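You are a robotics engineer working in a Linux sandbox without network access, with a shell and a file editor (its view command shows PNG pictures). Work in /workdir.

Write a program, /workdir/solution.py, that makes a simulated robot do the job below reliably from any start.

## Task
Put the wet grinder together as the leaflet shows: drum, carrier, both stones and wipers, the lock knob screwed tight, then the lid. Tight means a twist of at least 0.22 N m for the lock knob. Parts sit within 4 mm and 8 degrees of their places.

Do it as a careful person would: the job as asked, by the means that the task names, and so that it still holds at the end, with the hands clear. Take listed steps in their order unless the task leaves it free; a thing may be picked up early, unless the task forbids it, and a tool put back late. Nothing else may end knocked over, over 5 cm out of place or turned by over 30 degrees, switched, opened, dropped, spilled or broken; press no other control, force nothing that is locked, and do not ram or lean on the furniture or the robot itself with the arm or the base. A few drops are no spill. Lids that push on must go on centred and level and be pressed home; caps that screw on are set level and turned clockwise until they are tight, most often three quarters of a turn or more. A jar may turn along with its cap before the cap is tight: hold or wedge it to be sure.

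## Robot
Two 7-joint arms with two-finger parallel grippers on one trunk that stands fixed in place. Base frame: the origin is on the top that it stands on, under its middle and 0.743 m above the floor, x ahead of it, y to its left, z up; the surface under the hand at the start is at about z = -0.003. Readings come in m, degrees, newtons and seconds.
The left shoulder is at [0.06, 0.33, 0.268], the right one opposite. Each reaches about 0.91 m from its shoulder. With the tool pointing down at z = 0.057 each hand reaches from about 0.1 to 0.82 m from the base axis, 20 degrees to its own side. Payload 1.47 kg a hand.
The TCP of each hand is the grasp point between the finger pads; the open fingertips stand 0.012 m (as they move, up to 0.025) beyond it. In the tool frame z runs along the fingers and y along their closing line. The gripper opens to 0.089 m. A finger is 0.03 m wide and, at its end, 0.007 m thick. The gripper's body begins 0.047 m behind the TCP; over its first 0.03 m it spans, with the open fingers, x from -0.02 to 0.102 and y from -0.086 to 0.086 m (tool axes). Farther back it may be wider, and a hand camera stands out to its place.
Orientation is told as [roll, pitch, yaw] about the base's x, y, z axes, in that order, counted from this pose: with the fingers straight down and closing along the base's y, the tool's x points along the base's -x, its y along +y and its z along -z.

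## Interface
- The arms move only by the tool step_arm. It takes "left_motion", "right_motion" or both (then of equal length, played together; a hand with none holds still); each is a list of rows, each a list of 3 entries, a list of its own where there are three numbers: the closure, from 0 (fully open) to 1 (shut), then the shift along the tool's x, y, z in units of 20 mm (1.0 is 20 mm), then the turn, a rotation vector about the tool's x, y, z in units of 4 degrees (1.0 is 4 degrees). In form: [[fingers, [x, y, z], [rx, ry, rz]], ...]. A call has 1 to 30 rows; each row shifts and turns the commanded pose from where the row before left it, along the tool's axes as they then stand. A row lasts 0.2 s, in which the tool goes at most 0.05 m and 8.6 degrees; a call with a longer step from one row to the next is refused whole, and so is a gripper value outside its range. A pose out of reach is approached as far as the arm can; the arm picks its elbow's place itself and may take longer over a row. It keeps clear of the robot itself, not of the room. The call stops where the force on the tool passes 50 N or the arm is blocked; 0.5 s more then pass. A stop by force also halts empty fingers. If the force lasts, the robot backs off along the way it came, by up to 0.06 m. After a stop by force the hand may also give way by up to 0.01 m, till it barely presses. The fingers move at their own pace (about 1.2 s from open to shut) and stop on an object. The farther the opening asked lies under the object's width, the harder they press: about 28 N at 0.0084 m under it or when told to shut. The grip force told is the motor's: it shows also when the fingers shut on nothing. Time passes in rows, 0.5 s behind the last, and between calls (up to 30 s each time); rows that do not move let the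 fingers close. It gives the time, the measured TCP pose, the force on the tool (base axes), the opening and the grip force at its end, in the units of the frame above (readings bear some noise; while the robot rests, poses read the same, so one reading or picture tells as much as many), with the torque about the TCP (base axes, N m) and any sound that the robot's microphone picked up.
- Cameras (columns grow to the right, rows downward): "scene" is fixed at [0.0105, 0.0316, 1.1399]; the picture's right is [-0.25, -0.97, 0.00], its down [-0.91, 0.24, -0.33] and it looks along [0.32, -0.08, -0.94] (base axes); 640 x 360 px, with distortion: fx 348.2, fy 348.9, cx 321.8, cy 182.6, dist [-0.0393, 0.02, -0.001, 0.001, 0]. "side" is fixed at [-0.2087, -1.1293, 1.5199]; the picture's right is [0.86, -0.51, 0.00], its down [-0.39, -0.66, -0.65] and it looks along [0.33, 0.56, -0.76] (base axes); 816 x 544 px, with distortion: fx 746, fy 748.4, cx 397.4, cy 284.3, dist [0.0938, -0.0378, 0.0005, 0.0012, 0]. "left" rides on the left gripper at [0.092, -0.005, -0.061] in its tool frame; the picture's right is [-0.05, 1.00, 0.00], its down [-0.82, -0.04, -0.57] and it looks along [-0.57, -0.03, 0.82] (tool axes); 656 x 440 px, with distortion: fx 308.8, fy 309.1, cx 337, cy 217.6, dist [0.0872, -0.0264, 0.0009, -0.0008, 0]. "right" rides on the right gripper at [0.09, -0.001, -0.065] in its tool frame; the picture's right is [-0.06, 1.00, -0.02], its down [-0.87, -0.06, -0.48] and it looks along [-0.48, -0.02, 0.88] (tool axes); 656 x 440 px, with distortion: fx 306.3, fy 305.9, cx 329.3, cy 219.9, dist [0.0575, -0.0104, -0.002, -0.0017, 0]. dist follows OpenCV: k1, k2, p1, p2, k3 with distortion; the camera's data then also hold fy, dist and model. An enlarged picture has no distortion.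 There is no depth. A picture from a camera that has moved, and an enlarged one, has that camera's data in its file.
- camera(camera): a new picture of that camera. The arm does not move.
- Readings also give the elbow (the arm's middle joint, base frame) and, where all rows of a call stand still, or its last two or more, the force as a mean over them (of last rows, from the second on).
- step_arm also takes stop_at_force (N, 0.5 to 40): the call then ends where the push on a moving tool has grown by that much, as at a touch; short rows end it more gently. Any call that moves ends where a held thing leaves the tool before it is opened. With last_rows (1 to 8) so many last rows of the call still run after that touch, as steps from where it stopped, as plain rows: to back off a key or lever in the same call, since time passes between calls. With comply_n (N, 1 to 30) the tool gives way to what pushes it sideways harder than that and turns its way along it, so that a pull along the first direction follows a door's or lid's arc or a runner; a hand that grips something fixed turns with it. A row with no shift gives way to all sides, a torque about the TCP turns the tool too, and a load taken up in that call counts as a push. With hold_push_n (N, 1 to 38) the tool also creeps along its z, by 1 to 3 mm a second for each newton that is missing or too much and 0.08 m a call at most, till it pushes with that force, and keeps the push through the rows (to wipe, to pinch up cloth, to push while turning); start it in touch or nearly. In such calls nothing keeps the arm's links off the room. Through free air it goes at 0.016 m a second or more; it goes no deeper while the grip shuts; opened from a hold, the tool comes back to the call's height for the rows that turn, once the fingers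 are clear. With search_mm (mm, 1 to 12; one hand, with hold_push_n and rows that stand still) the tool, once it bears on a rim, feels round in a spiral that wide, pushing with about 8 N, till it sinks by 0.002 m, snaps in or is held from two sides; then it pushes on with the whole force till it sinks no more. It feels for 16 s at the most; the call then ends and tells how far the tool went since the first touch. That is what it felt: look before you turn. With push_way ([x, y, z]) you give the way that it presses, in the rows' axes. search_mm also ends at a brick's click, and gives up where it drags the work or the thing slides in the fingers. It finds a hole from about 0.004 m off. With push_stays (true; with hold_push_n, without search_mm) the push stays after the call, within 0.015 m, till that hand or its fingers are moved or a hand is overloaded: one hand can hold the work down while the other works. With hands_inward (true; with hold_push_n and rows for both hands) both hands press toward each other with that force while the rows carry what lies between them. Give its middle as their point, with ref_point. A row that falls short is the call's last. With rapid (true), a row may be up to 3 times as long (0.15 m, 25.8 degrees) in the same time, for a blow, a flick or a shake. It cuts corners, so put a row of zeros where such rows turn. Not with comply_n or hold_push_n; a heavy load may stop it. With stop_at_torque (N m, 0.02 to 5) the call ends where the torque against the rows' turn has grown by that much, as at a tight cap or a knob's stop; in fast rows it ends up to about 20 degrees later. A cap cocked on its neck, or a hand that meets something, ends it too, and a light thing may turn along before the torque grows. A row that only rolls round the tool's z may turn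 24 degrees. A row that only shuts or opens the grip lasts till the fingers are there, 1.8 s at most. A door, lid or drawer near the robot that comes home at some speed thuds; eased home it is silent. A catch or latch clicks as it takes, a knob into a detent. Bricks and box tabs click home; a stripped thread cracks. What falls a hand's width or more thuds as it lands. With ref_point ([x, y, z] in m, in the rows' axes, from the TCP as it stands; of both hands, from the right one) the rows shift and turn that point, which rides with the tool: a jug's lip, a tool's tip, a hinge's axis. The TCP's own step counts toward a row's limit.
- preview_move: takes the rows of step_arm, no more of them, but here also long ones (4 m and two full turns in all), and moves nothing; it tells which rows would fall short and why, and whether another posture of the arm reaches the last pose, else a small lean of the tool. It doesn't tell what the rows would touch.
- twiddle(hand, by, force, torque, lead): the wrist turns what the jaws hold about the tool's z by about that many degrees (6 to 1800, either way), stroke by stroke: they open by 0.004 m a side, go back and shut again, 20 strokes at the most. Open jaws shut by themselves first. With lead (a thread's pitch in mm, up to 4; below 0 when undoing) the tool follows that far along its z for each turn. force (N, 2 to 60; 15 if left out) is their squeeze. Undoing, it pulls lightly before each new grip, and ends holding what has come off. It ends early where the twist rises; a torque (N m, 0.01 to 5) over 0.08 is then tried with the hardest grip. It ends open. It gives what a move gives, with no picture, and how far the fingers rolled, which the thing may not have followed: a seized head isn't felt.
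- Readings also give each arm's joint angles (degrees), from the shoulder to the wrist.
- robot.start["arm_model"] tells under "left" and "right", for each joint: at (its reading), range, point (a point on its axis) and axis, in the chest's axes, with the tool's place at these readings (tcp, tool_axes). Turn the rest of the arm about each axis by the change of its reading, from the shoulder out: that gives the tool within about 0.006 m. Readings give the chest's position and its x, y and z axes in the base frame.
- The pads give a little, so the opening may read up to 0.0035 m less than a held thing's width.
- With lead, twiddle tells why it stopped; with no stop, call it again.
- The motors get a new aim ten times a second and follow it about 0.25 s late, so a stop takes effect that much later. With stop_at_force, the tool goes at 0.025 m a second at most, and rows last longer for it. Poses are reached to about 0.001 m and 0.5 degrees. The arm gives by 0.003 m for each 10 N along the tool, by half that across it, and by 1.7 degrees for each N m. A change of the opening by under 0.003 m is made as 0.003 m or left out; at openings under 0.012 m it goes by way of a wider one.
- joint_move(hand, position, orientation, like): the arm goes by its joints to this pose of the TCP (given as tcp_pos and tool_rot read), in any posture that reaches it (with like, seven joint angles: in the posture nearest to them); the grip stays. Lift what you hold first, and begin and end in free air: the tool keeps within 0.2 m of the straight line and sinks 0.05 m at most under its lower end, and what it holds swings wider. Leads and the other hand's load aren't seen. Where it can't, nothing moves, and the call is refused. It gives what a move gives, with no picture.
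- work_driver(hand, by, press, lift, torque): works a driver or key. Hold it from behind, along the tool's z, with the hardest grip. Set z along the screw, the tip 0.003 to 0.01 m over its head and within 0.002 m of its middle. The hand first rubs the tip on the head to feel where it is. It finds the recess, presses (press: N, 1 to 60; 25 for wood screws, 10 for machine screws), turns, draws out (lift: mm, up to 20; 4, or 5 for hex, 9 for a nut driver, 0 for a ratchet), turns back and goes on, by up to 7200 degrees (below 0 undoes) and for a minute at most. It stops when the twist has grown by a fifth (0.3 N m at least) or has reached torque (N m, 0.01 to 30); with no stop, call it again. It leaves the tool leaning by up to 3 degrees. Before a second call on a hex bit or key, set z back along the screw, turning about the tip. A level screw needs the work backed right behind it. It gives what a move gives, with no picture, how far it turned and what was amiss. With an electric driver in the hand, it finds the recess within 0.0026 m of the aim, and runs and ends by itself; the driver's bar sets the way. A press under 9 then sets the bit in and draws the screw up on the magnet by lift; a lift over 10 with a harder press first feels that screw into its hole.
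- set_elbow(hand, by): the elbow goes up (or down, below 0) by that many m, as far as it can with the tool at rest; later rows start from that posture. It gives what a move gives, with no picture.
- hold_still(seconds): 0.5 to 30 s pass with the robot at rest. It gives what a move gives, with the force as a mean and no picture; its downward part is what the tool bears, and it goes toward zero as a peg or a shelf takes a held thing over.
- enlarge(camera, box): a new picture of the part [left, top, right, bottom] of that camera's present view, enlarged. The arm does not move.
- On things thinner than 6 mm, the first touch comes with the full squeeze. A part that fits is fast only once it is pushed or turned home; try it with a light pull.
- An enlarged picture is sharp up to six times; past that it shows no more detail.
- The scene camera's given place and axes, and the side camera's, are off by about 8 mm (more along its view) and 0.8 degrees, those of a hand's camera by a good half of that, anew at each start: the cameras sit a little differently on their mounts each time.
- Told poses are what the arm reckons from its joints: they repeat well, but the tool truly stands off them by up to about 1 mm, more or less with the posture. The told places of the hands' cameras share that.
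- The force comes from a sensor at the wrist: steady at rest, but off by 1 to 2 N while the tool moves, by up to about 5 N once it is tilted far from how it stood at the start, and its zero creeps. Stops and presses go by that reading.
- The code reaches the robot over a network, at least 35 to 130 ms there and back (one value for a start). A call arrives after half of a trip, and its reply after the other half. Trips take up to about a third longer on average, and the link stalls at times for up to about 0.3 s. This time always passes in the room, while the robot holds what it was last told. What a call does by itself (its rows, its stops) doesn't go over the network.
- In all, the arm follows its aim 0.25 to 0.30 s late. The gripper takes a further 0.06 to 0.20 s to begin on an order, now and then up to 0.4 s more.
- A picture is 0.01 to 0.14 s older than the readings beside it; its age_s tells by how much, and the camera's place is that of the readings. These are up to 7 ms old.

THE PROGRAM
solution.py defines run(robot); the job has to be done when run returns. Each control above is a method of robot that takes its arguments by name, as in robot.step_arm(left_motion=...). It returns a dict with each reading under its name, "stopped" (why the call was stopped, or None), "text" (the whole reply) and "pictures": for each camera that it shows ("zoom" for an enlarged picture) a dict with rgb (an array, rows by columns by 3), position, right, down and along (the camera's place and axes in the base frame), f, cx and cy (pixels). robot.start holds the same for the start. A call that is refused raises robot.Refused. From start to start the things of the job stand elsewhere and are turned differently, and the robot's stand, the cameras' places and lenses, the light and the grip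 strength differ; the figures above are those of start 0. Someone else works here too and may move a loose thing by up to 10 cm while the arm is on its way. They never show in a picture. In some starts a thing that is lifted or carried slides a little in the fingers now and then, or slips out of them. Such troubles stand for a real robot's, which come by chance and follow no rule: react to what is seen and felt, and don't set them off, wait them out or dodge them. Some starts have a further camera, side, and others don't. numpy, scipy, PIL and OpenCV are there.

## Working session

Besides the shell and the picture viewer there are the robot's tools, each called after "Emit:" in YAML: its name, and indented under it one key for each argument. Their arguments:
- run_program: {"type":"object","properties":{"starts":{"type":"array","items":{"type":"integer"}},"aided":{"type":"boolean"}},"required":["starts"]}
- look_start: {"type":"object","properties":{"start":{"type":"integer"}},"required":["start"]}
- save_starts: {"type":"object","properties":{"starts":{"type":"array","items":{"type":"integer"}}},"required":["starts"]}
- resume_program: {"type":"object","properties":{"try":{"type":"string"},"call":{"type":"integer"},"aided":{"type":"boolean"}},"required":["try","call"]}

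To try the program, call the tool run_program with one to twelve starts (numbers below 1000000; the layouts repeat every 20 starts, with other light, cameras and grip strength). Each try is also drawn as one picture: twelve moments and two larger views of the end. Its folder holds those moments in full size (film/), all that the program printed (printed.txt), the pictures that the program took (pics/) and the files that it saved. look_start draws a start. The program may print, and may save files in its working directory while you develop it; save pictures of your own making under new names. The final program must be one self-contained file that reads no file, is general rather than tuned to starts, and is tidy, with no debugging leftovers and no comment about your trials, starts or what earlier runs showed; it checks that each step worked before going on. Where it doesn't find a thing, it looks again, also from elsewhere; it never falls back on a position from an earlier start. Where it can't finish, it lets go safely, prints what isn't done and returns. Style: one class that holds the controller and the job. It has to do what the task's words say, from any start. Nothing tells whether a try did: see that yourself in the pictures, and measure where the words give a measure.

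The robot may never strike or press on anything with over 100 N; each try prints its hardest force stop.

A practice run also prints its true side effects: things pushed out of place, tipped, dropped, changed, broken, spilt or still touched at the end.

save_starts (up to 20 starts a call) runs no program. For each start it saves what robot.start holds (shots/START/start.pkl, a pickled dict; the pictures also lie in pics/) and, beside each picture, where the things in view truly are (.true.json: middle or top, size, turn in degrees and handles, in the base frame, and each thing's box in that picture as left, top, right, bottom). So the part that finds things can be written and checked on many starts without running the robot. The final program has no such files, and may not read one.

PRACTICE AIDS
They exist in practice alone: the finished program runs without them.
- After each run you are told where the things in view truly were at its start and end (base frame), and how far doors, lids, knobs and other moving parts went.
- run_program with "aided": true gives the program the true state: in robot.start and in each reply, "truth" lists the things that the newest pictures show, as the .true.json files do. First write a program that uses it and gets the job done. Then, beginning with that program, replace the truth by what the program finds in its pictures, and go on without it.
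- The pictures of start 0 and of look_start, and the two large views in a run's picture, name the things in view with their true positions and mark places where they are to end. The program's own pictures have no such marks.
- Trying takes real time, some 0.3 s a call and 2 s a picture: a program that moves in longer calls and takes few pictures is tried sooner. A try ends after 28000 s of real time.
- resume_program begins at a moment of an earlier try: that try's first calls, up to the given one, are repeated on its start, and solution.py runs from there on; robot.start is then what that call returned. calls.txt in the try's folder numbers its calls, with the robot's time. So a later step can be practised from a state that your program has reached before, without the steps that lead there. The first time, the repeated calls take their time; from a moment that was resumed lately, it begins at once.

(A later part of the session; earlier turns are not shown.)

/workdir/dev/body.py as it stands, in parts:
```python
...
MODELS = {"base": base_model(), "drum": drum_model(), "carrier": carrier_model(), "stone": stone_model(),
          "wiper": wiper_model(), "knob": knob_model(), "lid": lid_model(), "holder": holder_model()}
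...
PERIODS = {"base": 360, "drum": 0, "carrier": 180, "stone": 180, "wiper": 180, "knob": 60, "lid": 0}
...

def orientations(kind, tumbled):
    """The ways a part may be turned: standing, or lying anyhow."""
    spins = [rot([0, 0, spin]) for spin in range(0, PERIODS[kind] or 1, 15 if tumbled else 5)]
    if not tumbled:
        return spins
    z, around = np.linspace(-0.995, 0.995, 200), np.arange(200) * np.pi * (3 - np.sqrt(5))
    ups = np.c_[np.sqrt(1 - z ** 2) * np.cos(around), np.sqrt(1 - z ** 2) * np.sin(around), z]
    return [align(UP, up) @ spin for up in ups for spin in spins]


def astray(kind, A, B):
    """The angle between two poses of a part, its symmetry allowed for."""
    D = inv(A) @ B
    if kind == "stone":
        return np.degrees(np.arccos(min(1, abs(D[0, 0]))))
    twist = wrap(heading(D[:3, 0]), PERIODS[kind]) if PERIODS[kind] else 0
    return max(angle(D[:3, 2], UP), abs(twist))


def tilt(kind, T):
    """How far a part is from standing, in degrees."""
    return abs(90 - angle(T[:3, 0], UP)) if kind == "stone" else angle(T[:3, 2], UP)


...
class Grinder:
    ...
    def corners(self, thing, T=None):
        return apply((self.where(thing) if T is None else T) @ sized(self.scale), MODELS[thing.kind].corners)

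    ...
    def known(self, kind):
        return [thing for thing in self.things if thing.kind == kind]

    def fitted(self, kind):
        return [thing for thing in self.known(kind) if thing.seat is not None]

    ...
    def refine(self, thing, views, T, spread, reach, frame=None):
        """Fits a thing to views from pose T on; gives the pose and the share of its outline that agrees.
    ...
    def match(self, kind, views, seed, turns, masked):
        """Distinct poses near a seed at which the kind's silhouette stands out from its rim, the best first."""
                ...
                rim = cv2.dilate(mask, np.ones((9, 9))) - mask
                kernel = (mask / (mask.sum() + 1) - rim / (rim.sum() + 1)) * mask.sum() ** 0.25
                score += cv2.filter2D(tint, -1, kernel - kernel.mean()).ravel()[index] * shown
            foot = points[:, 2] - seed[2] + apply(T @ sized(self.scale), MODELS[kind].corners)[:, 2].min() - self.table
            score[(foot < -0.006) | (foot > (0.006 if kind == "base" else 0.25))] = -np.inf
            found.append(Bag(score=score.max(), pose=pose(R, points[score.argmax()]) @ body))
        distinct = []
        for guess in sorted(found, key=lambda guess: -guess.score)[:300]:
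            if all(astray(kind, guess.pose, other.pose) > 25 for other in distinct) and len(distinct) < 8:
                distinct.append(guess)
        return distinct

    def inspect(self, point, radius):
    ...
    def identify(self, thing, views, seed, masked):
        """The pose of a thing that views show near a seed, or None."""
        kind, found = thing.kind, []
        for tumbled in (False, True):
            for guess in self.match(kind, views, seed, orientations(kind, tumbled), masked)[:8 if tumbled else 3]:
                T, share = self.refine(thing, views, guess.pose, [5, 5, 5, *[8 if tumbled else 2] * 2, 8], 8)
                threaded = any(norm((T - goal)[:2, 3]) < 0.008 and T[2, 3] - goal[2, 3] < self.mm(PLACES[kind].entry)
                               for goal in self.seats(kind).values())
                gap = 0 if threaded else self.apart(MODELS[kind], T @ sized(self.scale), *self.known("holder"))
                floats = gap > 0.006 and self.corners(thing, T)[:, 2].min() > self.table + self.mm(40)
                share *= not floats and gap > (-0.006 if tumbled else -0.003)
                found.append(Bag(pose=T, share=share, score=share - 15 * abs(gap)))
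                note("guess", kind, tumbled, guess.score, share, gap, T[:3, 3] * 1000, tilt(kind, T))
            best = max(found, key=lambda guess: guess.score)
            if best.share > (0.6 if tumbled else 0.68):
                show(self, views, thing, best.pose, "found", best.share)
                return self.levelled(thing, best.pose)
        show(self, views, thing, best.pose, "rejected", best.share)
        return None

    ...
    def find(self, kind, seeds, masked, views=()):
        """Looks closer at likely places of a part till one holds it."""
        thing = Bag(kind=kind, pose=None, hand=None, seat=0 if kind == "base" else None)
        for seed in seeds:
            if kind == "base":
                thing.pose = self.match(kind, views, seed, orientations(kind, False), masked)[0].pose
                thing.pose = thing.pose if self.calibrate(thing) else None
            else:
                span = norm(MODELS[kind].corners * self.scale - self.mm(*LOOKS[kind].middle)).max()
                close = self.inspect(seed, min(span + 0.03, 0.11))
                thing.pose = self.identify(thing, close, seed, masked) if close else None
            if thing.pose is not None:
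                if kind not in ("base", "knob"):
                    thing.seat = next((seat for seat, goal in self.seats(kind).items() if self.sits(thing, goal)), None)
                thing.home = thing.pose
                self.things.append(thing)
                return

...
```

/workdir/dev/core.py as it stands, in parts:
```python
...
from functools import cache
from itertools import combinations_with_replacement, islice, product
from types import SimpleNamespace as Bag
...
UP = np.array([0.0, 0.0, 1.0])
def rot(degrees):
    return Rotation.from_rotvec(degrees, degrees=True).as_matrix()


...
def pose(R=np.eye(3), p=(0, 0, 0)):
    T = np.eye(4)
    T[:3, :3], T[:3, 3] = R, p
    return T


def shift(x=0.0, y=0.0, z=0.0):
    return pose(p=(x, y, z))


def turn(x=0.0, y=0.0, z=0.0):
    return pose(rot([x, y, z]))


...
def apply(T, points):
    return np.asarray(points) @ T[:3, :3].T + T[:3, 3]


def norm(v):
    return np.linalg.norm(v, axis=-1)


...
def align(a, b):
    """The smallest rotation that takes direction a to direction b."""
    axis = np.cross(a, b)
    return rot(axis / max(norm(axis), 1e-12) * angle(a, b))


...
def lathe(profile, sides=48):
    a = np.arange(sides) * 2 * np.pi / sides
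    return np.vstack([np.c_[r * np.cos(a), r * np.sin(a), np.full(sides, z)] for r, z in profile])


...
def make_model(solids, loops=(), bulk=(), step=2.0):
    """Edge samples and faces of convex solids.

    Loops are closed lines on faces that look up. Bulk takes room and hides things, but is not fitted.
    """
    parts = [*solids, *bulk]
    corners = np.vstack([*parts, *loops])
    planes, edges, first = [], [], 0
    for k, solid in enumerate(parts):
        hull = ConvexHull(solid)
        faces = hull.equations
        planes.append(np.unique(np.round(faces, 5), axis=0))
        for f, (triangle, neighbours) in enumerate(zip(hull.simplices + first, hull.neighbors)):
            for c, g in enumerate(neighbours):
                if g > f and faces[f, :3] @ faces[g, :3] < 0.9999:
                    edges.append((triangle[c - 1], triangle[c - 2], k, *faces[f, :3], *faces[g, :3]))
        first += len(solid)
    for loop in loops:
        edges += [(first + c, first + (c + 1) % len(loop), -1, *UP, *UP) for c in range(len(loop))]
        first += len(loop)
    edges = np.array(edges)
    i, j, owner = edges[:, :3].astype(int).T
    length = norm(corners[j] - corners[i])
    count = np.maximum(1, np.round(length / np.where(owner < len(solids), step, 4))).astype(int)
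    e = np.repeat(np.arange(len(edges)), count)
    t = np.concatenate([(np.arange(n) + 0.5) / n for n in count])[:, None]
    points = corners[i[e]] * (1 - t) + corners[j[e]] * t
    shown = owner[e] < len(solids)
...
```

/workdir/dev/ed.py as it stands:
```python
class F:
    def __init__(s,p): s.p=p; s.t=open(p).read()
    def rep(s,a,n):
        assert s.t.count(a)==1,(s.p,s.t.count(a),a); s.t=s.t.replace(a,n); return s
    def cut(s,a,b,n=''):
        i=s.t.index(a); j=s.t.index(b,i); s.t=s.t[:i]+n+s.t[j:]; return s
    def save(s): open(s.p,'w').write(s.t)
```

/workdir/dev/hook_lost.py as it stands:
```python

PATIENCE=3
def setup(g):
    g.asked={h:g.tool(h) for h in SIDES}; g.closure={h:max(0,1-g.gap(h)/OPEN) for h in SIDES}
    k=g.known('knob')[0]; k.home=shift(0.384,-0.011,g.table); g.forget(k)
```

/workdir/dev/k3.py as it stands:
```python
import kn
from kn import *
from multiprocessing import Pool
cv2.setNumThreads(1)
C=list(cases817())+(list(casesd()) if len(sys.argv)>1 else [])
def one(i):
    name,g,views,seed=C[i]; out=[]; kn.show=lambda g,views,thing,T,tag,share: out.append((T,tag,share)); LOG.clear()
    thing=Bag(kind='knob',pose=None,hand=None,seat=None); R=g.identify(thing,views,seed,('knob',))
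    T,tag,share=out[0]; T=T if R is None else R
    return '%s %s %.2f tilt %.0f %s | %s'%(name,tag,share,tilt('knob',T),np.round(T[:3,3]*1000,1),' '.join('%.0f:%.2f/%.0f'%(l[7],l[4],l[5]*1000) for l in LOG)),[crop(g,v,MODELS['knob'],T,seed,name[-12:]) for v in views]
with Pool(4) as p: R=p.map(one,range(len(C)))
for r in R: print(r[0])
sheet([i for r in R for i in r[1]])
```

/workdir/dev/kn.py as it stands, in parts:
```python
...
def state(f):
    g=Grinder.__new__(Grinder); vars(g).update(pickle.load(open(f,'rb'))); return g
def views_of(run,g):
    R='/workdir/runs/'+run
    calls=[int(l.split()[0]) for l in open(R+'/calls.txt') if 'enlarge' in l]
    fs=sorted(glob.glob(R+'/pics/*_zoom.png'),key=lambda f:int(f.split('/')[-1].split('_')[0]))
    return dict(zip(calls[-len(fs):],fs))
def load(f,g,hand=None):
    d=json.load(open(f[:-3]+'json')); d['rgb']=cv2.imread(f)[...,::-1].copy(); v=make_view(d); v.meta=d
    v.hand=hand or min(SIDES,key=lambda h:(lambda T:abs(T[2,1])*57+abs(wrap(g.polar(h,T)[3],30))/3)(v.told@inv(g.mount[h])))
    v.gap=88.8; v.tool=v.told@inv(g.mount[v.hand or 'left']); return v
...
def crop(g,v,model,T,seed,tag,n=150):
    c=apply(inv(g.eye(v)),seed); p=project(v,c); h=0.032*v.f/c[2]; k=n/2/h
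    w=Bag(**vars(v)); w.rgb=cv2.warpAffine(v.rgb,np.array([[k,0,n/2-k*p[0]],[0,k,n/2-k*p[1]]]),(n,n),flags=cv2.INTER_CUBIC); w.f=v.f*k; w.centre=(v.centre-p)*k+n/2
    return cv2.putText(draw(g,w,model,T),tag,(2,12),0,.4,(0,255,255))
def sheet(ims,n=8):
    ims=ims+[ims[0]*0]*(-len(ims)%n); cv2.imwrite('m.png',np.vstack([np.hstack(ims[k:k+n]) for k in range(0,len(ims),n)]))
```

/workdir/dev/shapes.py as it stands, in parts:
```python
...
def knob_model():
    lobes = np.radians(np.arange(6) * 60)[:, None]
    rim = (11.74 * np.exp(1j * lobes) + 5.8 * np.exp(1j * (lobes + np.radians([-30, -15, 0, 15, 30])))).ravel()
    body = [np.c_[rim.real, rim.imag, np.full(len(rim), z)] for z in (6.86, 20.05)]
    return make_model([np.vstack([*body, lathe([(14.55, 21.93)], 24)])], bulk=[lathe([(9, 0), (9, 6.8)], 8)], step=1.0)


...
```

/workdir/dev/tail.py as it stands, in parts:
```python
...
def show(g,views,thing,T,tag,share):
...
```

View /workdir/dev/m.png

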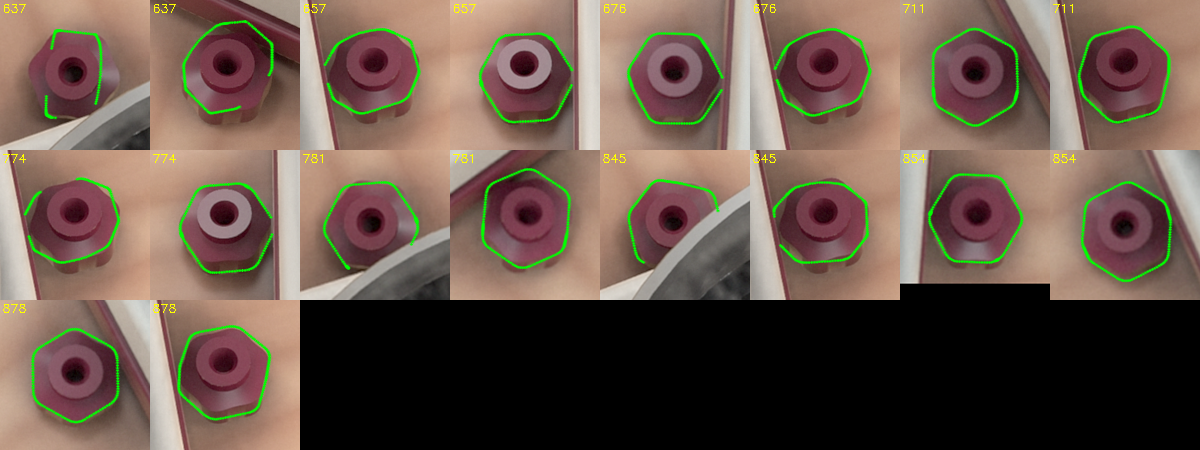

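```bash
cd /workdir/dev; cp body.py body_v8.py; cp body2.py body2_v8.py; cp core.py core_v8.py; cp shapes.py shapes_v8.py; python - <<'EOF'
from ed import F
(F('core.py').rep("Loops are closed lines on faces that look up. Bulk takes room and hides things, but is not fitted.",
"Loops are closed lines on faces that look up or, at height 0, down.\n    Bulk takes room and hides things, but is not fitted.")
.rep("""        edges += [(first + c, first + (c + 1) % len(loop), -1, *UP, *UP) for c in range(len(loop))]
""","""        normal = UP if loop[0, 2] else -UP
        edges += [(first + c, first + (c + 1) % len(loop), -1, *normal, *normal) for c in range(len(loop))]
""").save())
EOF
cat > k4.py <<'EOF'
import kn
from kn import *
def km(R=9.5,r=4.5,z0=6.86,z1=20.05,cone=5.5,zb=0):
    lobes = np.radians(np.arange(6) * 60)[:, None]
    rim = (11.74 * np.exp(1j * lobes) + 5.8 * np.exp(1j * (lobes + np.radians([-30, -15, 0, 15, 30])))).ravel()
    body = [np.c_[rim.real, rim.imag, np.full(len(rim), z)] for z in (z0, z1)]
    return make_model([np.vstack([*body, lathe([(14.55, 21.93)], 24)]), lathe([(R, 0), (R, 6.86)], 24)],[lathe([(R,0)],24),lathe([(r,0)],24)], step=1.0)
g=state('../runs/082_start817/state0519.pkl'); g.things=[t for t in g.things if t.kind!='knob']
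F=views_of('081_start817',g); G=views_of('083_start817',g)
thing=Bag(kind='knob',pose=None,hand=None,seat=None)
MODELS['knob']=km(*map(float,sys.argv[1:]))
ims=[]
for d,src in ((0,[F[645]]),(2,G.values()),(5,G.values()),(8,G.values())):
    D=pickle.load(open('../runs/083_start817/d%03d.pkl'%d,'rb')); T=D['T']
    for v in D['views']: v.image=cv2.GaussianBlur(np.sqrt(v.rgb.astype(np.float32)/255),(0,0),0.8)
    f=next(f for f in src if norm(json.load(open(f[:-3]+'json'))['position']-T[:3,3])<0.21)
    V=[load(f,g,'right' if d<3 else 'left')]+D['views']
    T,s=g.refine(thing,V,T,[3,3,3,5,5,5],3); print(s,tilt('knob',T),T[:3,3]*1000,(g.corners(thing,T)[:,2].min()-g.table)*1000)
    ims+=[crop(g,v,MODELS['knob'],T,apply(T,[0,0,.012]),'',300) for v in V[:2]]
sheet(ims,4)
EOF
python k4.py
```

```text
0.6404969381446054 175.92437186980052 [384.6  -11.95  17.83] -0.8971234820796623
0.6309634149891487 176.87882353686882 [365.78 -44.89  17.36] -1.1290286323864684
0.6996971304281502 90.41680300658827 [ 176.56 -171.59    9.36] -1.942286710887
0.9086521564358433 58.65454054627608 [277.38 -63.55   2.7 ] -1.8194484882822024
```

View /workdir/dev/m.png

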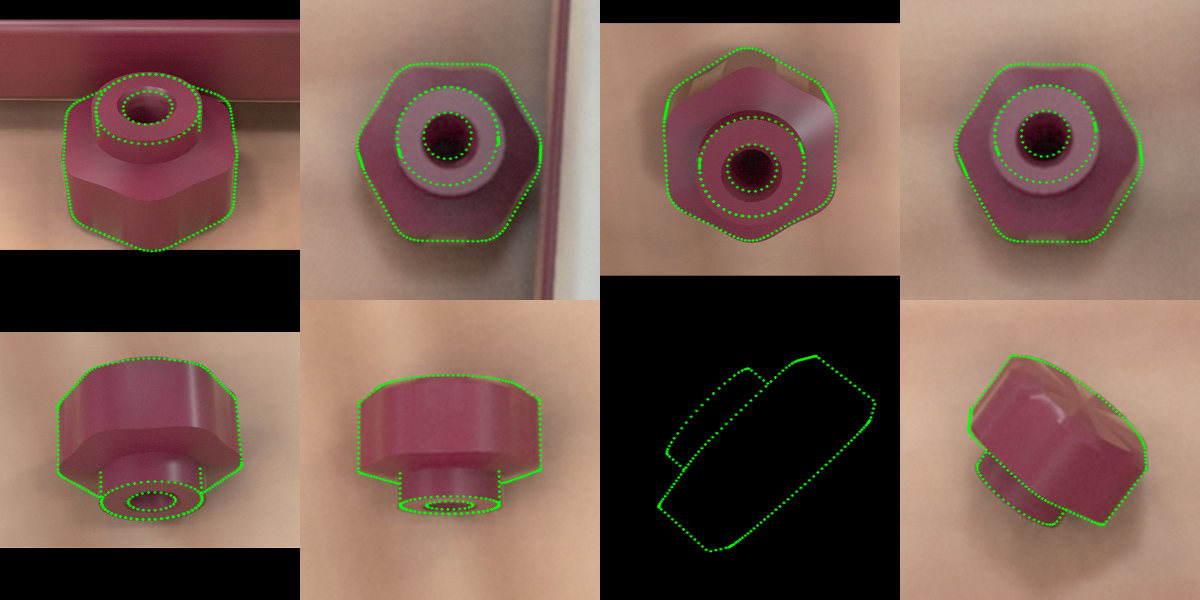

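```bash
cd /workdir/dev; cat > k5.py <<'EOF'
import kn
from kn import *
def km(R=10,r=5.5,z0=7.5,z1=20.05,zc=5.5,top=21.93):
    lobes = np.radians(np.arange(6) * 60)[:, None]
    rim = (11.74 * np.exp(1j * lobes) + 5.8 * np.exp(1j * (lobes + np.radians([-30, -15, 0, 15, 30])))).ravel()
    body = [np.c_[rim.real, rim.imag, np.full(len(rim), z)] for z in (z0, z1)]
    return make_model([np.vstack([*body, lathe([(R,zc),(14.55, top)], 24)]), lathe([(R, 0), (R, zc)], 24)],[lathe([(r,0)],24),lathe([(R,0)],24)], step=1.0)
g=state('../runs/082_start817/state0519.pkl'); g.things=[t for t in g.things if t.kind!='knob']
F=views_of('081_start817',g); G=views_of('083_start817',g)
thing=Bag(kind='knob',pose=None,hand=None,seat=None)
S=[]
for d,src in ((0,[F[645]]),(2,G.values()),(5,G.values()),(8,list(G.values())[::-1])):
    D=pickle.load(open('../runs/083_start817/d%03d.pkl'%d,'rb')); T=D['T']
    for v in D['views']: v.image=cv2.GaussianBlur(np.sqrt(v.rgb.astype(np.float32)/255),(0,0),0.8)
    f=next(f for f in src if 0.15<norm(json.load(open(f[:-3]+'json'))['position']-T[:3,3])<0.21)
    S.append([[load(f,g,'right' if d<3 else 'left')]+D['views'],T])
def ev(p,keep=False):
    MODELS['knob']=km(**p); tot=[]
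    for s in S:
        T,sh=g.refine(thing,s[0],s[1],[3,3,3,5,5,5],2 if keep else 1.0); tot.append(sh)
        if keep: s[1]=T; print(round(sh,2),round(tilt('knob',T),1),round((g.corners(thing,T)[:,2].min()-g.table)*1000,1),end=' | ')
    return np.mean(tot)
_n=narrowing; kn.narrowing=lambda a,b:_n(a,0.35)
p=dict(R=10,r=5.5,z0=7.5,z1=20.05,zc=5.5,top=21.93); best=ev(p,True); best=ev(p)
for step in (0.6,0.3,0.3,0.15):
    for k in p:
        for sgn in (1,-1):
            while True:
                q={**p,k:p[k]+sgn*step}; e=ev(q)
                if e>best+0.002: p,best=q,e
                else: break
    ev(p,True); best=ev(p); print(best,p)
sheet([crop(g,v,MODELS['knob'],T,apply(T,[0,0,.012]),'',300) for V,T in S for v in V[:2]],4)
EOF
python k5.py
```

```text
0.77 179.3 0.5 | 0.77 179.5 0.8 | 0.84 90.4 -0.8 | 0.94 57.3 -0.8 | 0.77 179.3 0.5 | 0.76 179.5 0.8 | 0.84 90.4 -0.8 | 0.94 57.3 -0.8 | 0.8287361994942591 {'R': 10, 'r': 5.5, 'z0': 7.5, 'z1': 20.05, 'zc': 5.5, 'top': 21.93}
0.85 179.7 -0.4 | 0.82 179.7 -0.4 | 0.83 89.7 -1.9 | 0.93 57.9 -1.4 | 0.8583159262138981 {'R': 10.3, 'r': 5.5, 'z0': 7.2, 'z1': 20.35, 'zc': 5.5, 'top': 21.93}
0.85 179.7 -0.4 | 0.82 179.7 -0.4 | 0.83 89.7 -1.9 | 0.93 57.9 -1.4 | 0.8586199507505462 {'R': 10.3, 'r': 5.5, 'z0': 7.2, 'z1': 20.35, 'zc': 5.5, 'top': 21.93}
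0.85 179.7 -0.4 | 0.82 179.7 -0.4 | 0.83 89.7 -1.9 | 0.93 57.9 -1.4 | 0.8586199507505462 {'R': 10.3, 'r': 5.5, 'z0': 7.2, 'z1': 20.35, 'zc': 5.5, 'top': 21.93}
```

View /workdir/dev/m.png

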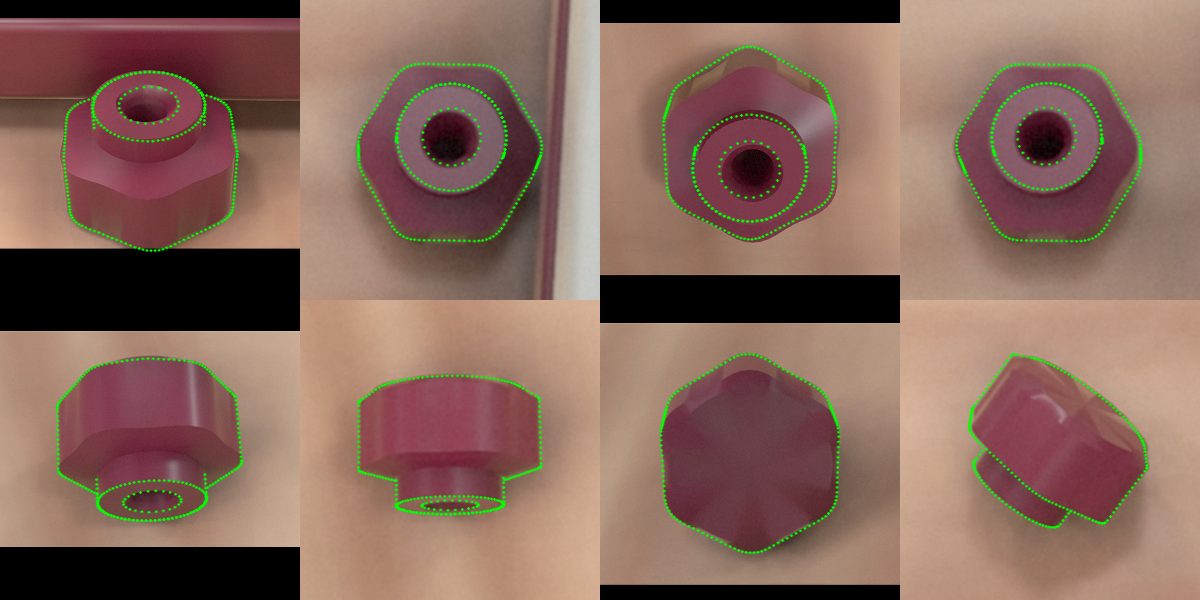

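```bash
cd /workdir/dev; OMP_NUM_THREADS=1 python k3.py all | cut -d'|' -f1 | tail -n +10 > k3_old.txt; python - <<'EOF'
from ed import F
F('shapes.py').rep("""for z in (6.86, 20.05)]
    return make_model([np.vstack([*body, lathe([(14.55, 21.93)], 24)])], bulk=[lathe([(9, 0), (9, 6.8)], 8)], step=1.0)
""","""for z in (7.0, 20.2)]
    solids = [np.vstack([*body, lathe([(10.25, 5.5), (14.55, 21.93)], 24)]), lathe([(10.25, 0), (10.25, 5.5)], 24)]
    return make_model(solids, [lathe([(radius, 0)], 24) for radius in (5.15, 10.25)], step=1.0)
""").save()
(F('body.py').cut('def orientations(kind, tumbled):','def astray(','''def orientations(kind, tumbled):
    """Sets of ways in which a part may be turned: standing, or else lying on another face and lying anyhow."""
    spins = [rot([0, 0, spin]) for spin in range(0, PERIODS[kind] or 1, 15 if tumbled else 5)]
    if not tumbled:
        return [spins]
    z, around = np.linspace(-0.995, 0.995, 200), np.arange(200) * np.pi * (3 - np.sqrt(5))
    ups = np.c_[np.sqrt(1 - z ** 2) * np.cos(around), np.sqrt(1 - z ** 2) * np.sin(around), z]
    faces = product(range(0, 360, 10), ([90, 0, 0], [0, 90, 0], [180, 0, 0]))
    return [[rot([0, 0, yaw]) @ rot(tip) for yaw, tip in faces], [align(UP, up) @ spin for up in ups for spin in spins]]


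''')
.rep("""            for guess in self.match(kind, views, seed, orientations(kind, tumbled), masked)[:8 if tumbled else 3]:
""","""            matches = [self.match(kind, views, seed, turns, masked) for turns in orientations(kind, tumbled)]
            for guess in chain(*matches) if tumbled else matches[0][:3]:
""")
.rep("self.match(kind, views, seed, orientations(kind, False), masked)[0].pose","self.match(kind, views, seed, orientations(kind, False)[0], masked)[0].pose").save())
F('core.py').rep("from itertools import combinations","from itertools import chain, combinations").save()
EOF
OMP_NUM_THREADS=1 python k3.py all > k3_new.txt; head -9 k3_new.txt | cut -c1-200; tail -n +10 k3_new.txt | cut -d'|' -f1 | paste - k3_old.txt | awk -F'\t' '{sub(/^[^ ]* /,"",$2); print $1 "  OLD " $2}'
```

```text
637 rejected 0.55 tilt 178 [385.3  -9.6  25.8] | 1:0.37/0 0:0.00/-3 167:0.27/0 178:0.55/-1 106:0.36/-1 82:0.41/-1 80:0.38/-4 92:0.28/-1 84:0.38/-4 88:0.41/-1 69:0.31/-1 124:0.33/-5 52:0.38/-3 49:0.39/
657 found 0.81 tilt 180 [385.6 -11.1  17.7] | 0:0.00/-7 0:0.00/-7 87:0.38/-4 87:0.43/-4 87:0.38/-6 88:0.45/-4 87:0.42/-3 99:0.00/-9 180:0.81/-1 87:0.36/-4 138:0.00/-7 89:0.37/-4 180:0.81/-1 31:0.55/-6
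676 found 0.82 tilt 180 [385.5 -11.5  17.7] | 1:0.00/-7 1:0.00/-7 180:0.81/-1 88:0.37/-2 85:0.34/-6 78:0.38/-2 98:0.37/-5 89:0.00/-6 180:0.82/-1 80:0.40/-1 140:0.00/-8 40:0.00/-7 160:0.37/-5 7:0.00/-8
711 found 0.80 tilt 180 [385.6 -11.5  17.7] | 1:0.00/-7 1:0.00/-7 180:0.80/-1 80:0.34/-0 85:0.33/-1 88:0.40/-2 78:0.00/-8 92:0.38/-4 83:0.45/-1 180:0.80/-1 141:0.00/-9 167:0.45/-0 8:0.00/-8 30:0.00/-7
774 found 0.82 tilt 180 [385.5 -11.2  17.7] | 0:0.00/-7 1:0.00/-7 86:0.39/-5 86:0.00/-6 88:0.42/-4 88:0.44/-5 93:0.00/-6 180:0.82/-1 88:0.41/-3 87:0.39/-5 137:0.00/-7 89:0.33/-5 31:0.55/-6 180:0.82/-1
781 found 0.64 tilt 180 [386.  -11.4  17.8] | 2:0.00/-7 1:0.46/-1 180:0.64/-0 87:0.32/-5 94:0.37/-5 79:0.37/-2 80:0.00/-10 85:0.00/-12 78:0.00/-9 90:0.27/-4 74:0.00/-6 129:0.00/-9 58:0.42/-2 130:0.00/
845 found 0.67 tilt 179 [385.5 -11.2  17.8] | 1:0.00/-6 0:0.00/-6 69:0.00/-7 78:0.00/-9 83:0.34/-3 105:0.00/-11 179:0.67/-0 76:0.00/-8 81:0.00/-10 82:0.44/-6 69:0.00/-6 70:0.00/-10 134:0.00/-6 41:0.00
854 found 0.65 tilt 179 [386.3 -12.   17.8] | 2:0.00/-7 2:0.00/-7 82:0.00/-8 179:0.65/-1 102:0.00/-6 94:0.36/-3 172:0.50/-2 81:0.28/1 96:0.33/-4 94:0.32/-3 111:0.30/-2 42:0.00/-7 35:0.48/-6 166:0.37/1
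878 found 0.77 tilt 180 [385.8 -11.7  17.7] | 1:0.00/-8 1:0.00/-7 180:0.77/-1 80:0.36/-0 81:0.43/-2 84:0.38/-1 88:0.37/-2 84:0.42/-1 180:0.77/-1 91:0.37/-2 141:0.00/-9 162:0.38/-4 41:0.00/-8 30:0.00/-
014_start112/d053 rejected 0.51 tilt 95 [ 292.9 -256.5  147.1]   OLD found 0.61 tilt 91 [ 297.5 -228.9  156. ] 
017_start138/d049 found 0.98 tilt 90 [ 265.3 -164.1   10.5]   OLD found 0.97 tilt 90 [ 265.3 -164.1   10.6] 
028_start9/d073 found 0.86 tilt 92 [ 135.  -446.    10.5]   OLD found 0.83 tilt 92 [ 135.5 -445.5   11.6] 
028_start9/d076 found 0.96 tilt 58 [ 232.  -244.9    2.6]   OLD found 0.95 tilt 58 [ 231.9 -244.9    2.8] 
028_start9/d081 found 0.85 tilt 90 [288.3 633.7   9.8]   OLD found 0.87 tilt 91 [288.3 633.8  10.1] 
030_start207/d058 found 0.89 tilt 90 [ 455.9 -765.3   10.8]   OLD found 0.83 tilt 90 [ 456.1 -765.6   10.8] 
030_start207/d061 found 0.92 tilt 90 [ 456.  -765.2   10.9]   OLD found 0.90 tilt 90 [ 456.2 -765.4   10.8] 
036_start214/d056 rejected 0.45 tilt 87 [ 366.5 -251.4    7. ]   OLD found 0.63 tilt 140 [ 384.2 -265.1   19.5] 
036_start214/d059 found 0.93 tilt 90 [470.8 357.1   9.1]   OLD found 0.96 tilt 90 [471.  357.3   9. ] 
036_start217/d049 found 0.61 tilt 123 [599.6  87.  111.5]   OLD found 0.96 tilt 126 [599.7  87.  113.4] 
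038_start305/d049 found 0.86 tilt 0 [ 411.8 -441.8   -4.5]   OLD found 0.87 tilt 178 [ 411.3 -442.3   18.9] 
038_start305/d053 found 0.78 tilt 178 [ 442.7 -437.9   18.8]   OLD found 0.93 tilt 175 [ 443.3 -437.8   19.5] 
038_start305/d056 found 0.91 tilt 90 [ 337.6 -232.9   12.1]   OLD found 0.85 tilt 89 [ 337.4 -233.1   12. ] 
038_start309/d041 found 0.96 tilt 90 [  93.2 -563.    10.5]   OLD found 0.91 tilt 90 [  93.1 -563.1   10.5] 
044_start417/d041 found 0.71 tilt 58 [ -16.6 -143.2    5.5]   OLD found 0.76 tilt 58 [ -16.6 -143.2    5.7] 
070_start411/d040 found 0.90 tilt 90 [414.5 338.3  27.4]   OLD found 0.93 tilt 89 [414.7 337.9  26.5] 
070_start411/d043 found 0.94 tilt 16 [389.8 298.8  14. ]   OLD found 0.94 tilt 165 [389.3 291.   42.1] 
070_start411/d046 found 0.91 tilt 90 [397.7 331.4  27.8]   OLD found 0.90 tilt 90 [397.1 331.7  26.6] 
070_start411/d049 found 0.94 tilt 90 [397.5 331.3  27.2]   OLD found 0.96 tilt 90 [397.3 331.2  27. ] 
070_start411/d070 found 0.90 tilt 90 [397.  339.1  27.6]   OLD found 0.94 tilt 90 [396.9 339.1  27.5] 
083_start817/d000 found 0.82 tilt 180 [385.6 -11.5  17.7]   OLD found 0.79 tilt 174 [386.3 -12.7  19.2] 
083_start817/d002 found 0.78 tilt 180 [366.8 -45.3  17.7]   OLD found 0.84 tilt 179 [366.9 -45.6  18. ] 
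083_start817/d005 found 0.81 tilt 90 [ 176.6 -171.5   11.1]   OLD found 0.82 tilt 89 [ 176.3 -171.8   10.9] 
083_start817/d008 found 0.98 tilt 58 [277.4 -63.6   4.3]   OLD found 0.99 tilt 59 [277.4 -63.5   4.5] 
```

View /workdir/dev/m.png

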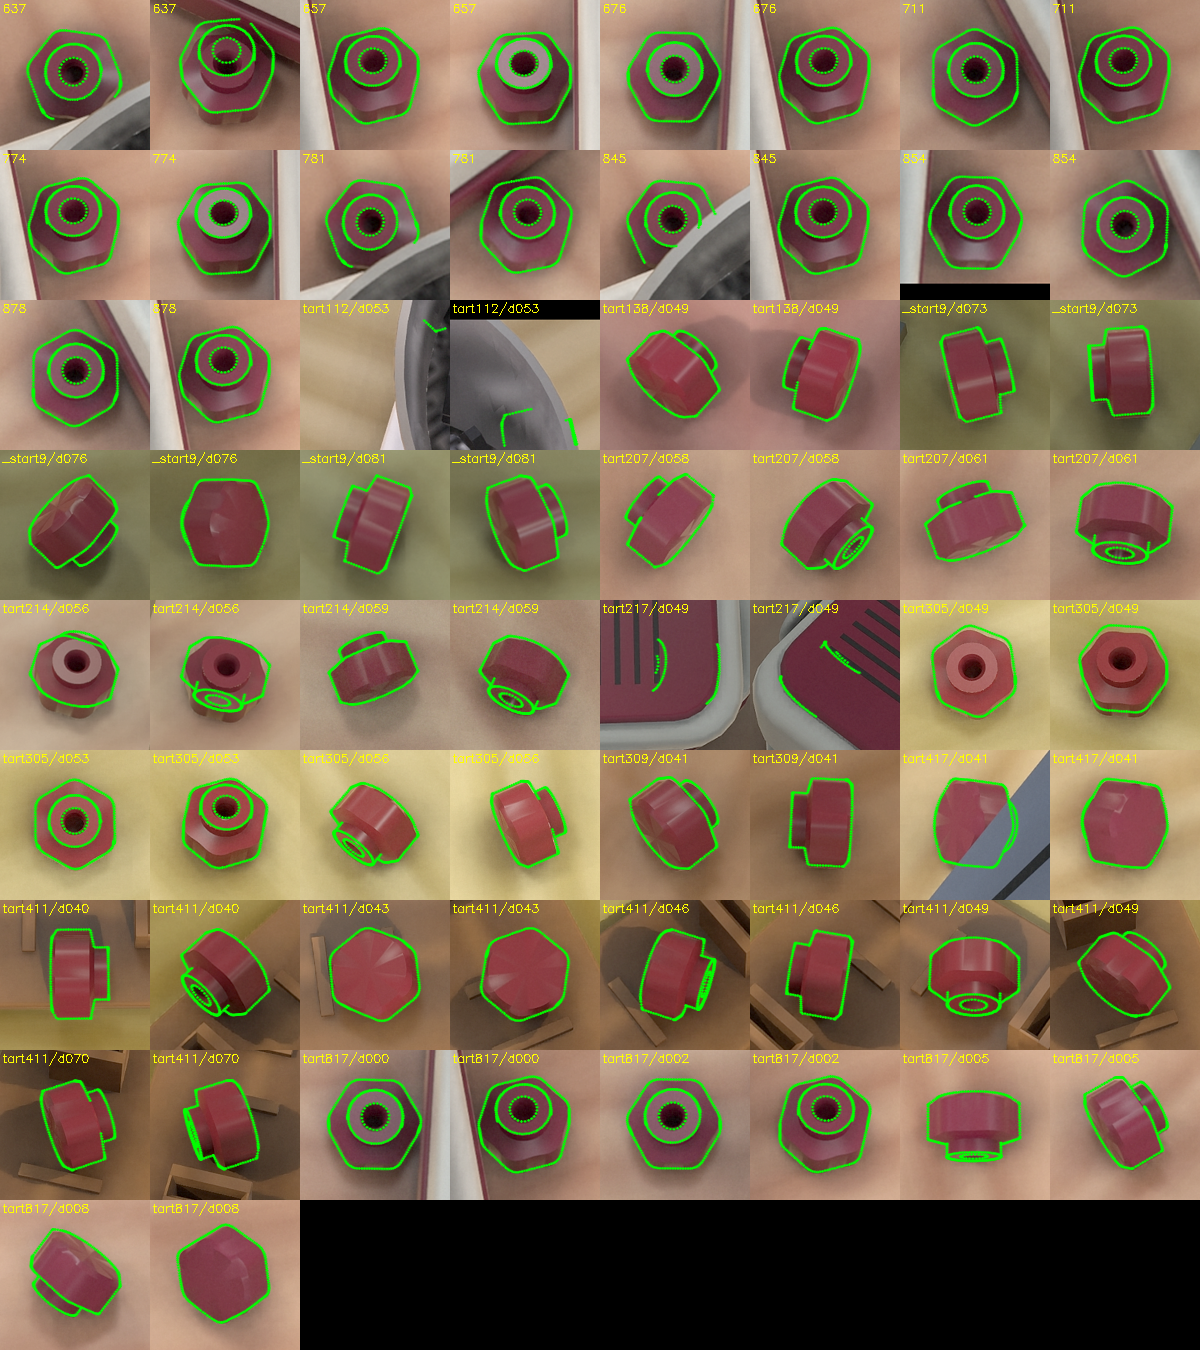

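```bash
cd /workdir/dev; cp body_v8.py body.py; python - <<'EOF'
from ed import F
F('core.py').rep("from itertools import chain, combinations","from itertools import combinations").save()
(F('body.py')
.rep("""            if all(astray(kind, guess.pose, other.pose) > 25 for other in distinct) and len(distinct) < 8:
                distinct.append(guess)
        return distinct
""",'''            if all(astray(kind, guess.pose, other) > 25 for other in distinct) and len(distinct) < 8:
                distinct.append(guess.pose)
        return distinct

    def guesses(self, kind, views, seed, masked):
        """Rounds of likely poses near a seed, each with whether the part has tumbled.

        Upside down the knob has much the same outline, so it is first tried that way, where its bore has to show.
        """
        standing = self.match(kind, views, seed, orientations(kind, False), masked)[:3]
        if kind == "knob":
            top = self.table + MODELS[kind].corners[:, 2].max() * self.scale
            yield [shift(z=top - T[2, 3]) @ T @ turn(x=180) for T in standing], False
        yield standing, False
        yield self.match(kind, views, seed, orientations(kind, True), masked), True
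''')
.rep("""        for tumbled in (False, True):
            for guess in self.match(kind, views, seed, orientations(kind, tumbled), masked)[:8 if tumbled else 3]:
                T, share = self.refine(thing, views, guess.pose, [5""","""        for guesses, tumbled in self.guesses(kind, views, seed, masked):
            for guess in guesses:
                T, share = self.refine(thing, views, guess, [5""")
.rep("tumbled, guess.score, share","tumbled, 0, share")
.rep("masked)[0].pose","masked)[0]").save())
EOF
grep -n "self.match(" body.py body2.py; cat >> kn.py <<'EOF'
def casesn(limit=40):
    """upright knobs as first found in dev runs"""
    n=0
    for log in sorted(glob.glob('../runs/0[4-8]*/log.txt'))[::-1]:
        run=log.split('/')[2]; st=sorted(glob.glob(log[:-7]+'state*.pkl')); L=open(log).read().splitlines()
        if not st or not any('calibrated' in l for l in L): continue
        l=next((l for l in L if 'found knob' in l),None)
        g=state(st[0]); k=g.known('knob')
        if not l or not k: continue
        c=int(l[1:l.index(']')]); F=views_of(run,g); cs=[x for x in F if x<=c][-2:]
        if len(cs)<2 or cs[1]!=c: continue
        g.things=[t for t in g.things if t.kind!='knob']
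        yield run,g,[load(F[x],g) for x in cs],k[0].pose[:3,3]+[0,0,.014]
        n+=1
        if n==limit: return
EOF
sed -i 's/^C=.*/C=list(casesn()) if sys.argv[1:]==["n"] else list(cases817())+(list(casesd()) if len(sys.argv)>1 else [])/; s/Pool(4)/Pool(2)/' k3.py; OMP_NUM_THREADS=1 python k3.py all | cut -c1-110;  OMP_NUM_THREADS=1 python k3.py n | sed 's/\[.*\]//'
```

```text
body.py:566:        standing = self.match(kind, views, seed, orientations(kind, False), masked)[:3]
body.py:571:        yield self.match(kind, views, seed, orientations(kind, True), masked), True
body.py:631:                thing.pose = self.match(kind, views, seed, orientations(kind, False), masked)[0]
637 found 0.82 tilt 179 [385.6 -11.1  17.8] | 179:0.82/-1 180:0.82/-1
657 found 0.81 tilt 180 [385.6 -11.1  17.7] | 180:0.81/-1 180:0.81/-1
676 found 0.82 tilt 180 [385.5 -11.5  17.7] | 180:0.82/-1 180:0.82/-1
711 found 0.80 tilt 180 [385.6 -11.5  17.7] | 180:0.80/-1 180:0.80/-1
774 found 0.82 tilt 180 [385.5 -11.2  17.7] | 180:0.82/-1 180:0.82/-1
781 found 0.65 tilt 180 [386.  -11.4  17.7] | 180:0.65/-0 180:0.64/-0 2:0.00/-7 1:0.46/-1 74:0.00/-6 129:0.00/
845 found 0.67 tilt 180 [385.5 -11.2  17.8] | 180:0.67/-1 180:0.67/-1 1:0.00/-6 0:0.00/-6 69:0.00/-6 70:0.00/-
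854 found 0.65 tilt 180 [386.3 -12.   17.8] | 180:0.65/-1 180:0.65/-1 2:0.00/-7 2:0.00/-7 111:0.30/-2 42:0.00/
878 found 0.78 tilt 180 [385.8 -11.7  17.7] | 180:0.77/-1 180:0.78/-1
014_start112/d053 rejected 0.46 tilt 74 [ 299.9 -227.4  169.7] | 180:0.00/-22 180:0.00/-22 2:0.00/-6 1:0.00/-4
017_start138/d049 found 0.98 tilt 90 [ 265.3 -164.1   10.5] | 179:0.32/7 178:0.35/10 1:0.28/-1 1:0.33/0 90:0.9
028_start9/d073 found 0.85 tilt 92 [ 135.1 -446.    10.4] | 178:0.34/4 178:0.35/5 1:0.37/-3 2:0.34/-1 92:0.85/
028_start9/d076 found 0.96 tilt 58 [ 232.  -244.9    2.6] | 178:0.25/6 174:0.27/7 2:0.43/2 0:0.40/2 58:0.96/-2
028_start9/d081 found 0.85 tilt 90 [288.3 633.7   9.8] | 178:0.33/7 176:0.27/6 0:0.27/-2 2:0.36/2 90:0.85/-3 9
030_start207/d058 found 0.88 tilt 90 [ 455.9 -765.3   10.8] | 178:0.31/4 179:0.28/4 2:0.38/-1 0:0.32/-1 90:0.8
030_start207/d061 found 0.91 tilt 90 [ 456.  -765.2   11. ] | 177:0.31/3 175:0.34/9 2:0.46/-1 2:0.00/-5 90:0.9
036_start214/d056 found 0.78 tilt 180 [ 375.5 -260.1   15. ] | 180:0.78/0 180:0.78/0
036_start214/d059 found 0.93 tilt 90 [470.8 357.1   9. ] | 176:0.35/8 175:0.33/8 2:0.45/-1 1:0.44/-1 90:0.93/-
036_start217/d049 found 0.61 tilt 123 [599.6  87.  111.5] | 180:0.00/-22 180:0.00/-22 0:0.00/-1 0:0.09/-1 44:0
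038_start305/d049 found 0.78 tilt 180 [ 411.8 -441.9   18.4] | 180:0.77/-0 180:0.78/-0
038_start305/d053 found 0.78 tilt 178 [ 442.6 -437.9   18.7] | 178:0.78/-1 178:0.78/-1
038_start305/d056 found 0.91 tilt 90 [ 337.6 -232.9   12.1] | 177:0.32/8 176:0.32/8 1:0.29/-1 0:0.32/-1 90:0.9
038_start309/d041 found 0.95 tilt 90 [  93.2 -563.    10.5] | 179:0.31/9 178:0.28/8 1:0.19/-2 1:0.31/3 90:0.91
044_start417/d041 found 0.71 tilt 58 [ -16.6 -143.2    5.5] | 177:0.28/9 177:0.25/10 1:0.37/1 2:0.36/-2 99:0.4
070_start411/d040 found 0.90 tilt 90 [414.5 338.5  27.8] | 174:0.32/10 179:0.30/8 2:0.32/9 1:0.36/10 90:0.90/1
070_start411/d043 found 0.94 tilt 16 [389.8 298.8  14. ] | 180:0.25/2 179:0.20/2 4:0.65/10 2:0.54/10 16:0.94/1
070_start411/d046 found 0.91 tilt 90 [397.7 331.4  27.8] | 178:0.28/5 175:0.32/7 1:0.43/10 1:0.47/10 90:0.91/1
070_start411/d049 found 0.94 tilt 90 [397.5 331.3  27.2] | 177:0.21/-0 178:0.21/-2 1:0.39/10 1:0.38/10 90:0.94
070_start411/d070 found 0.90 tilt 90 [397.  339.1  27.6] | 179:0.27/3 180:0.20/-1 0:0.30/10 2:0.37/10 90:0.90/
083_start817/d000 found 0.82 tilt 180 [385.6 -11.5  17.7] | 180:0.82/-1 180:0.82/-1
083_start817/d002 found 0.78 tilt 180 [366.8 -45.3  17.7] | 180:0.78/-1 180:0.78/-1
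083_start817/d005 found 0.81 tilt 89 [ 176.6 -171.5   11.1] | 178:0.28/1 175:0.33/1 2:0.00/-4 2:0.33/-1 89:0.8
083_start817/d008 found 0.98 tilt 58 [277.4 -63.6   4.3] | 175:0.32/7 176:0.28/8 2:0.41/3 2:0.34/3 58:0.98/-2 
082_start817 found 0.83 tilt 0  | 179:0.44/3 177:0.24/5 1:0.82/-1 1:0.83/-2
078_start808 found 0.86 tilt 0  | 178:0.51/4 176:0.31/7 2:0.86/-1 1:0.84/-1
073_start718 found 0.94 tilt 0  | 179:0.53/4 180:0.29/9 0:0.94/-1 0:0.93/-1
073_start716 found 0.85 tilt 0  | 175:0.40/8 177:0.27/10 1:0.85/-0 2:0.47/-0
073_start715 found 0.97 tilt 0  | 180:0.49/5 180:0.47/5 1:0.97/-0 1:0.96/-0
073_start711 found 0.93 tilt 0  | 180:0.49/5 180:0.49/5 0:0.93/-1 0:0.92/-1
071_start709 found 0.91 tilt 0  | 180:0.53/5 180:0.53/5 1:0.91/-1 1:0.91/-1
071_start708 found 0.80 tilt 0  | 179:0.40/5 176:0.23/10 1:0.80/-0 1:0.44/-0
071_start707 found 0.85 tilt 0  | 179:0.43/4 178:0.23/10 1:0.85/-1 1:0.66/-2
071_start704 found 0.92 tilt 0  | 179:0.47/5 178:0.19/10 0:0.92/-1 1:0.33/-1
071_start703 found 0.98 tilt 0  | 180:0.49/5 178:0.26/10 0:0.97/-1 0:0.98/-1
071_start411 found 0.89 tilt 0  | 179:0.46/5 179:0.46/5 0:0.89/-1 1:0.89/-1
071_start319 found 0.83 tilt 0  | 179:0.43/4 177:0.23/8 1:0.83/-1 1:0.82/-1
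071_start212 found 0.91 tilt 0  | 180:0.49/5 179:0.26/10 0:0.91/-1 0:0.91/-1
070_start705 found 0.93 tilt 0  | 180:0.50/5 178:0.28/9 0:0.93/-0 0:0.93/-0
070_start700 found 0.82 tilt 0  | 179:0.42/4 179:0.26/7 0:0.82/-1 2:0.00/-3
070_start411 found 0.86 tilt 0  | 179:0.44/6 179:0.45/6 1:0.86/-0 1:0.86/-0
070_start301 found 0.92 tilt 0  | 179:0.46/4 179:0.46/4 1:0.92/-1 1:0.91/-1
070_start213 found 0.97 tilt 0  | 180:0.50/5 178:0.24/8 0:0.97/-1 0:0.97/-1
070_start204 found 0.82 tilt 0  | 178:0.43/5 178:0.44/5 2:0.82/-1 2:0.82/-1
059_start617 found 0.90 tilt 0  | 179:0.49/4 179:0.50/4 1:0.90/-1 1:0.89/-1
059_start517 found 0.81 tilt 0  | 179:0.47/4 179:0.46/4 0:0.81/-1 0:0.81/-1
058_start509 found 0.88 tilt 0  | 180:0.48/4 178:0.25/10 0:0.88/-1 0:0.87/-1
058_start503 found 0.89 tilt 0  | 180:0.48/4 176:0.27/9 0:0.89/-1 0:0.89/-1
058_start501 found 0.96 tilt 0  | 176:0.39/8 176:0.27/10 1:0.96/-0 2:0.52/0
058_start407 found 0.86 tilt 0  | 179:0.46/4 178:0.34/5 1:0.86/-2 1:0.83/-2
058_start214 found 0.93 tilt 0  | 180:0.47/5 179:0.26/9 0:0.93/0 0:0.93/0
056_start617 found 0.91 tilt 0  | 179:0.51/4 177:0.31/4 1:0.90/-1 1:0.91/-1
056_start517 found 0.85 tilt 0  | 179:0.49/4 179:0.49/4 1:0.85/-1 1:0.85/-1
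056_start508 found 0.89 tilt 0  | 179:0.51/5 178:0.27/9 0:0.89/-1 2:0.45/0
056_start417 found 0.83 tilt 0  | 179:0.42/4 179:0.42/4 1:0.83/-1 1:0.83/-1
056_start214 found 0.94 tilt 0  | 180:0.48/5 178:0.26/9 0:0.92/0 0:0.94/0
056_start203 found 0.84 tilt 0  | 180:0.45/5 179:0.25/9 0:0.84/-0 0:0.84/-0
055_start617 found 0.86 tilt 0  | 180:0.51/4 180:0.51/4 2:0.86/-1 1:0.86/-0
055_start607 found 0.79 tilt 0  | 179:0.50/5 178:0.30/10 1:0.79/-1 1:0.49/-0
055_start517 found 0.83 tilt 0  | 179:0.47/4 179:0.46/4 1:0.83/-2 0:0.83/-2
055_start509 found 0.87 tilt 0  | 180:0.47/5 178:0.25/10 0:0.87/-1 0:0.87/-1
055_start508 found 0.87 tilt 0  | 179:0.49/5 178:0.30/10 1:0.87/-0 1:0.51/1
055_start503 found 0.88 tilt 0  | 180:0.46/4 179:0.46/4 0:0.87/-1 0:0.88/-1
055_start501 found 0.95 tilt 0  | 176:0.41/8 175:0.28/10 1:0.95/-0 2:0.50/-0
```

```bash
cd /workdir/dev; sed -i '/^PATIENCE/d' hook_lost.py; python resume.py 082_start817 519 hook_lost.py
```

```text
built
```

Emit:
resume_program:
  try: "081_start817"
  call: 634
  aided: true

```text
start 817: the program ran to its end; ended at 2053 s after 209 calls; force stops 0; side effects: none; picture: runs/084_start817/film.png
truly, at the start (base frame, m): wet grinder base middle [0.466, 0.095, 0.092], turned -114.0 degrees; grinder drum middle [0.566, 0.344, 0.052], turned -109.0 degrees; roller carrier middle [0.191, -0.121, 0.038], turned -101.0 degrees; roller stone middle [0.361, 0.431, 0.031], turned 165.0 degrees; roller stone middle [0.338, 0.344, 0.031], turned 165.0 degrees; batter wiper middle [0.394, 0.554, 0.052], turned 75.0 degrees; batter wiper middle [0.385, 0.519, 0.052], turned 69.0 degrees; grinder lid middle [0.419, -0.206, 0.019], turned -108.0 degrees; lock knob middle [0.129, -0.231, 0.006],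 turned -97.0 degrees; roller holder middle [0.364, 0.443, 0.014], turned -105.0 degrees; wet grinder leaflet middle [0.617, -0.321, 0.123], turned -103.0 degrees
truly, at the end (base frame, m): wet grinder base middle [0.466, 0.095, 0.092], turned -114.0 degrees; grinder drum middle [0.408, 0.12, 0.132], turned -110.0 degrees; roller carrier middle [0.409, 0.12, 0.133], turned -115.0 degrees; roller stone middle [0.389, 0.075, 0.111], turned 65.0 degrees; batter wiper middle [0.467, 0.094, 0.136], turned 65.0 degrees; batter wiper middle [0.351, 0.147, 0.136], turned 65.0 degrees; grinder lid middle [0.41, 0.12, 0.21], turned -75.0 degrees; roller holder middle [0.364, 0.443, 0.014], turned -105.0 degrees
Trying again: the knob could not be taken where it lay
Trying again: stopped in row 12 (left hand): the held thing left the tool; the commanded pose is now the measured one
The grinder is assembled.
```

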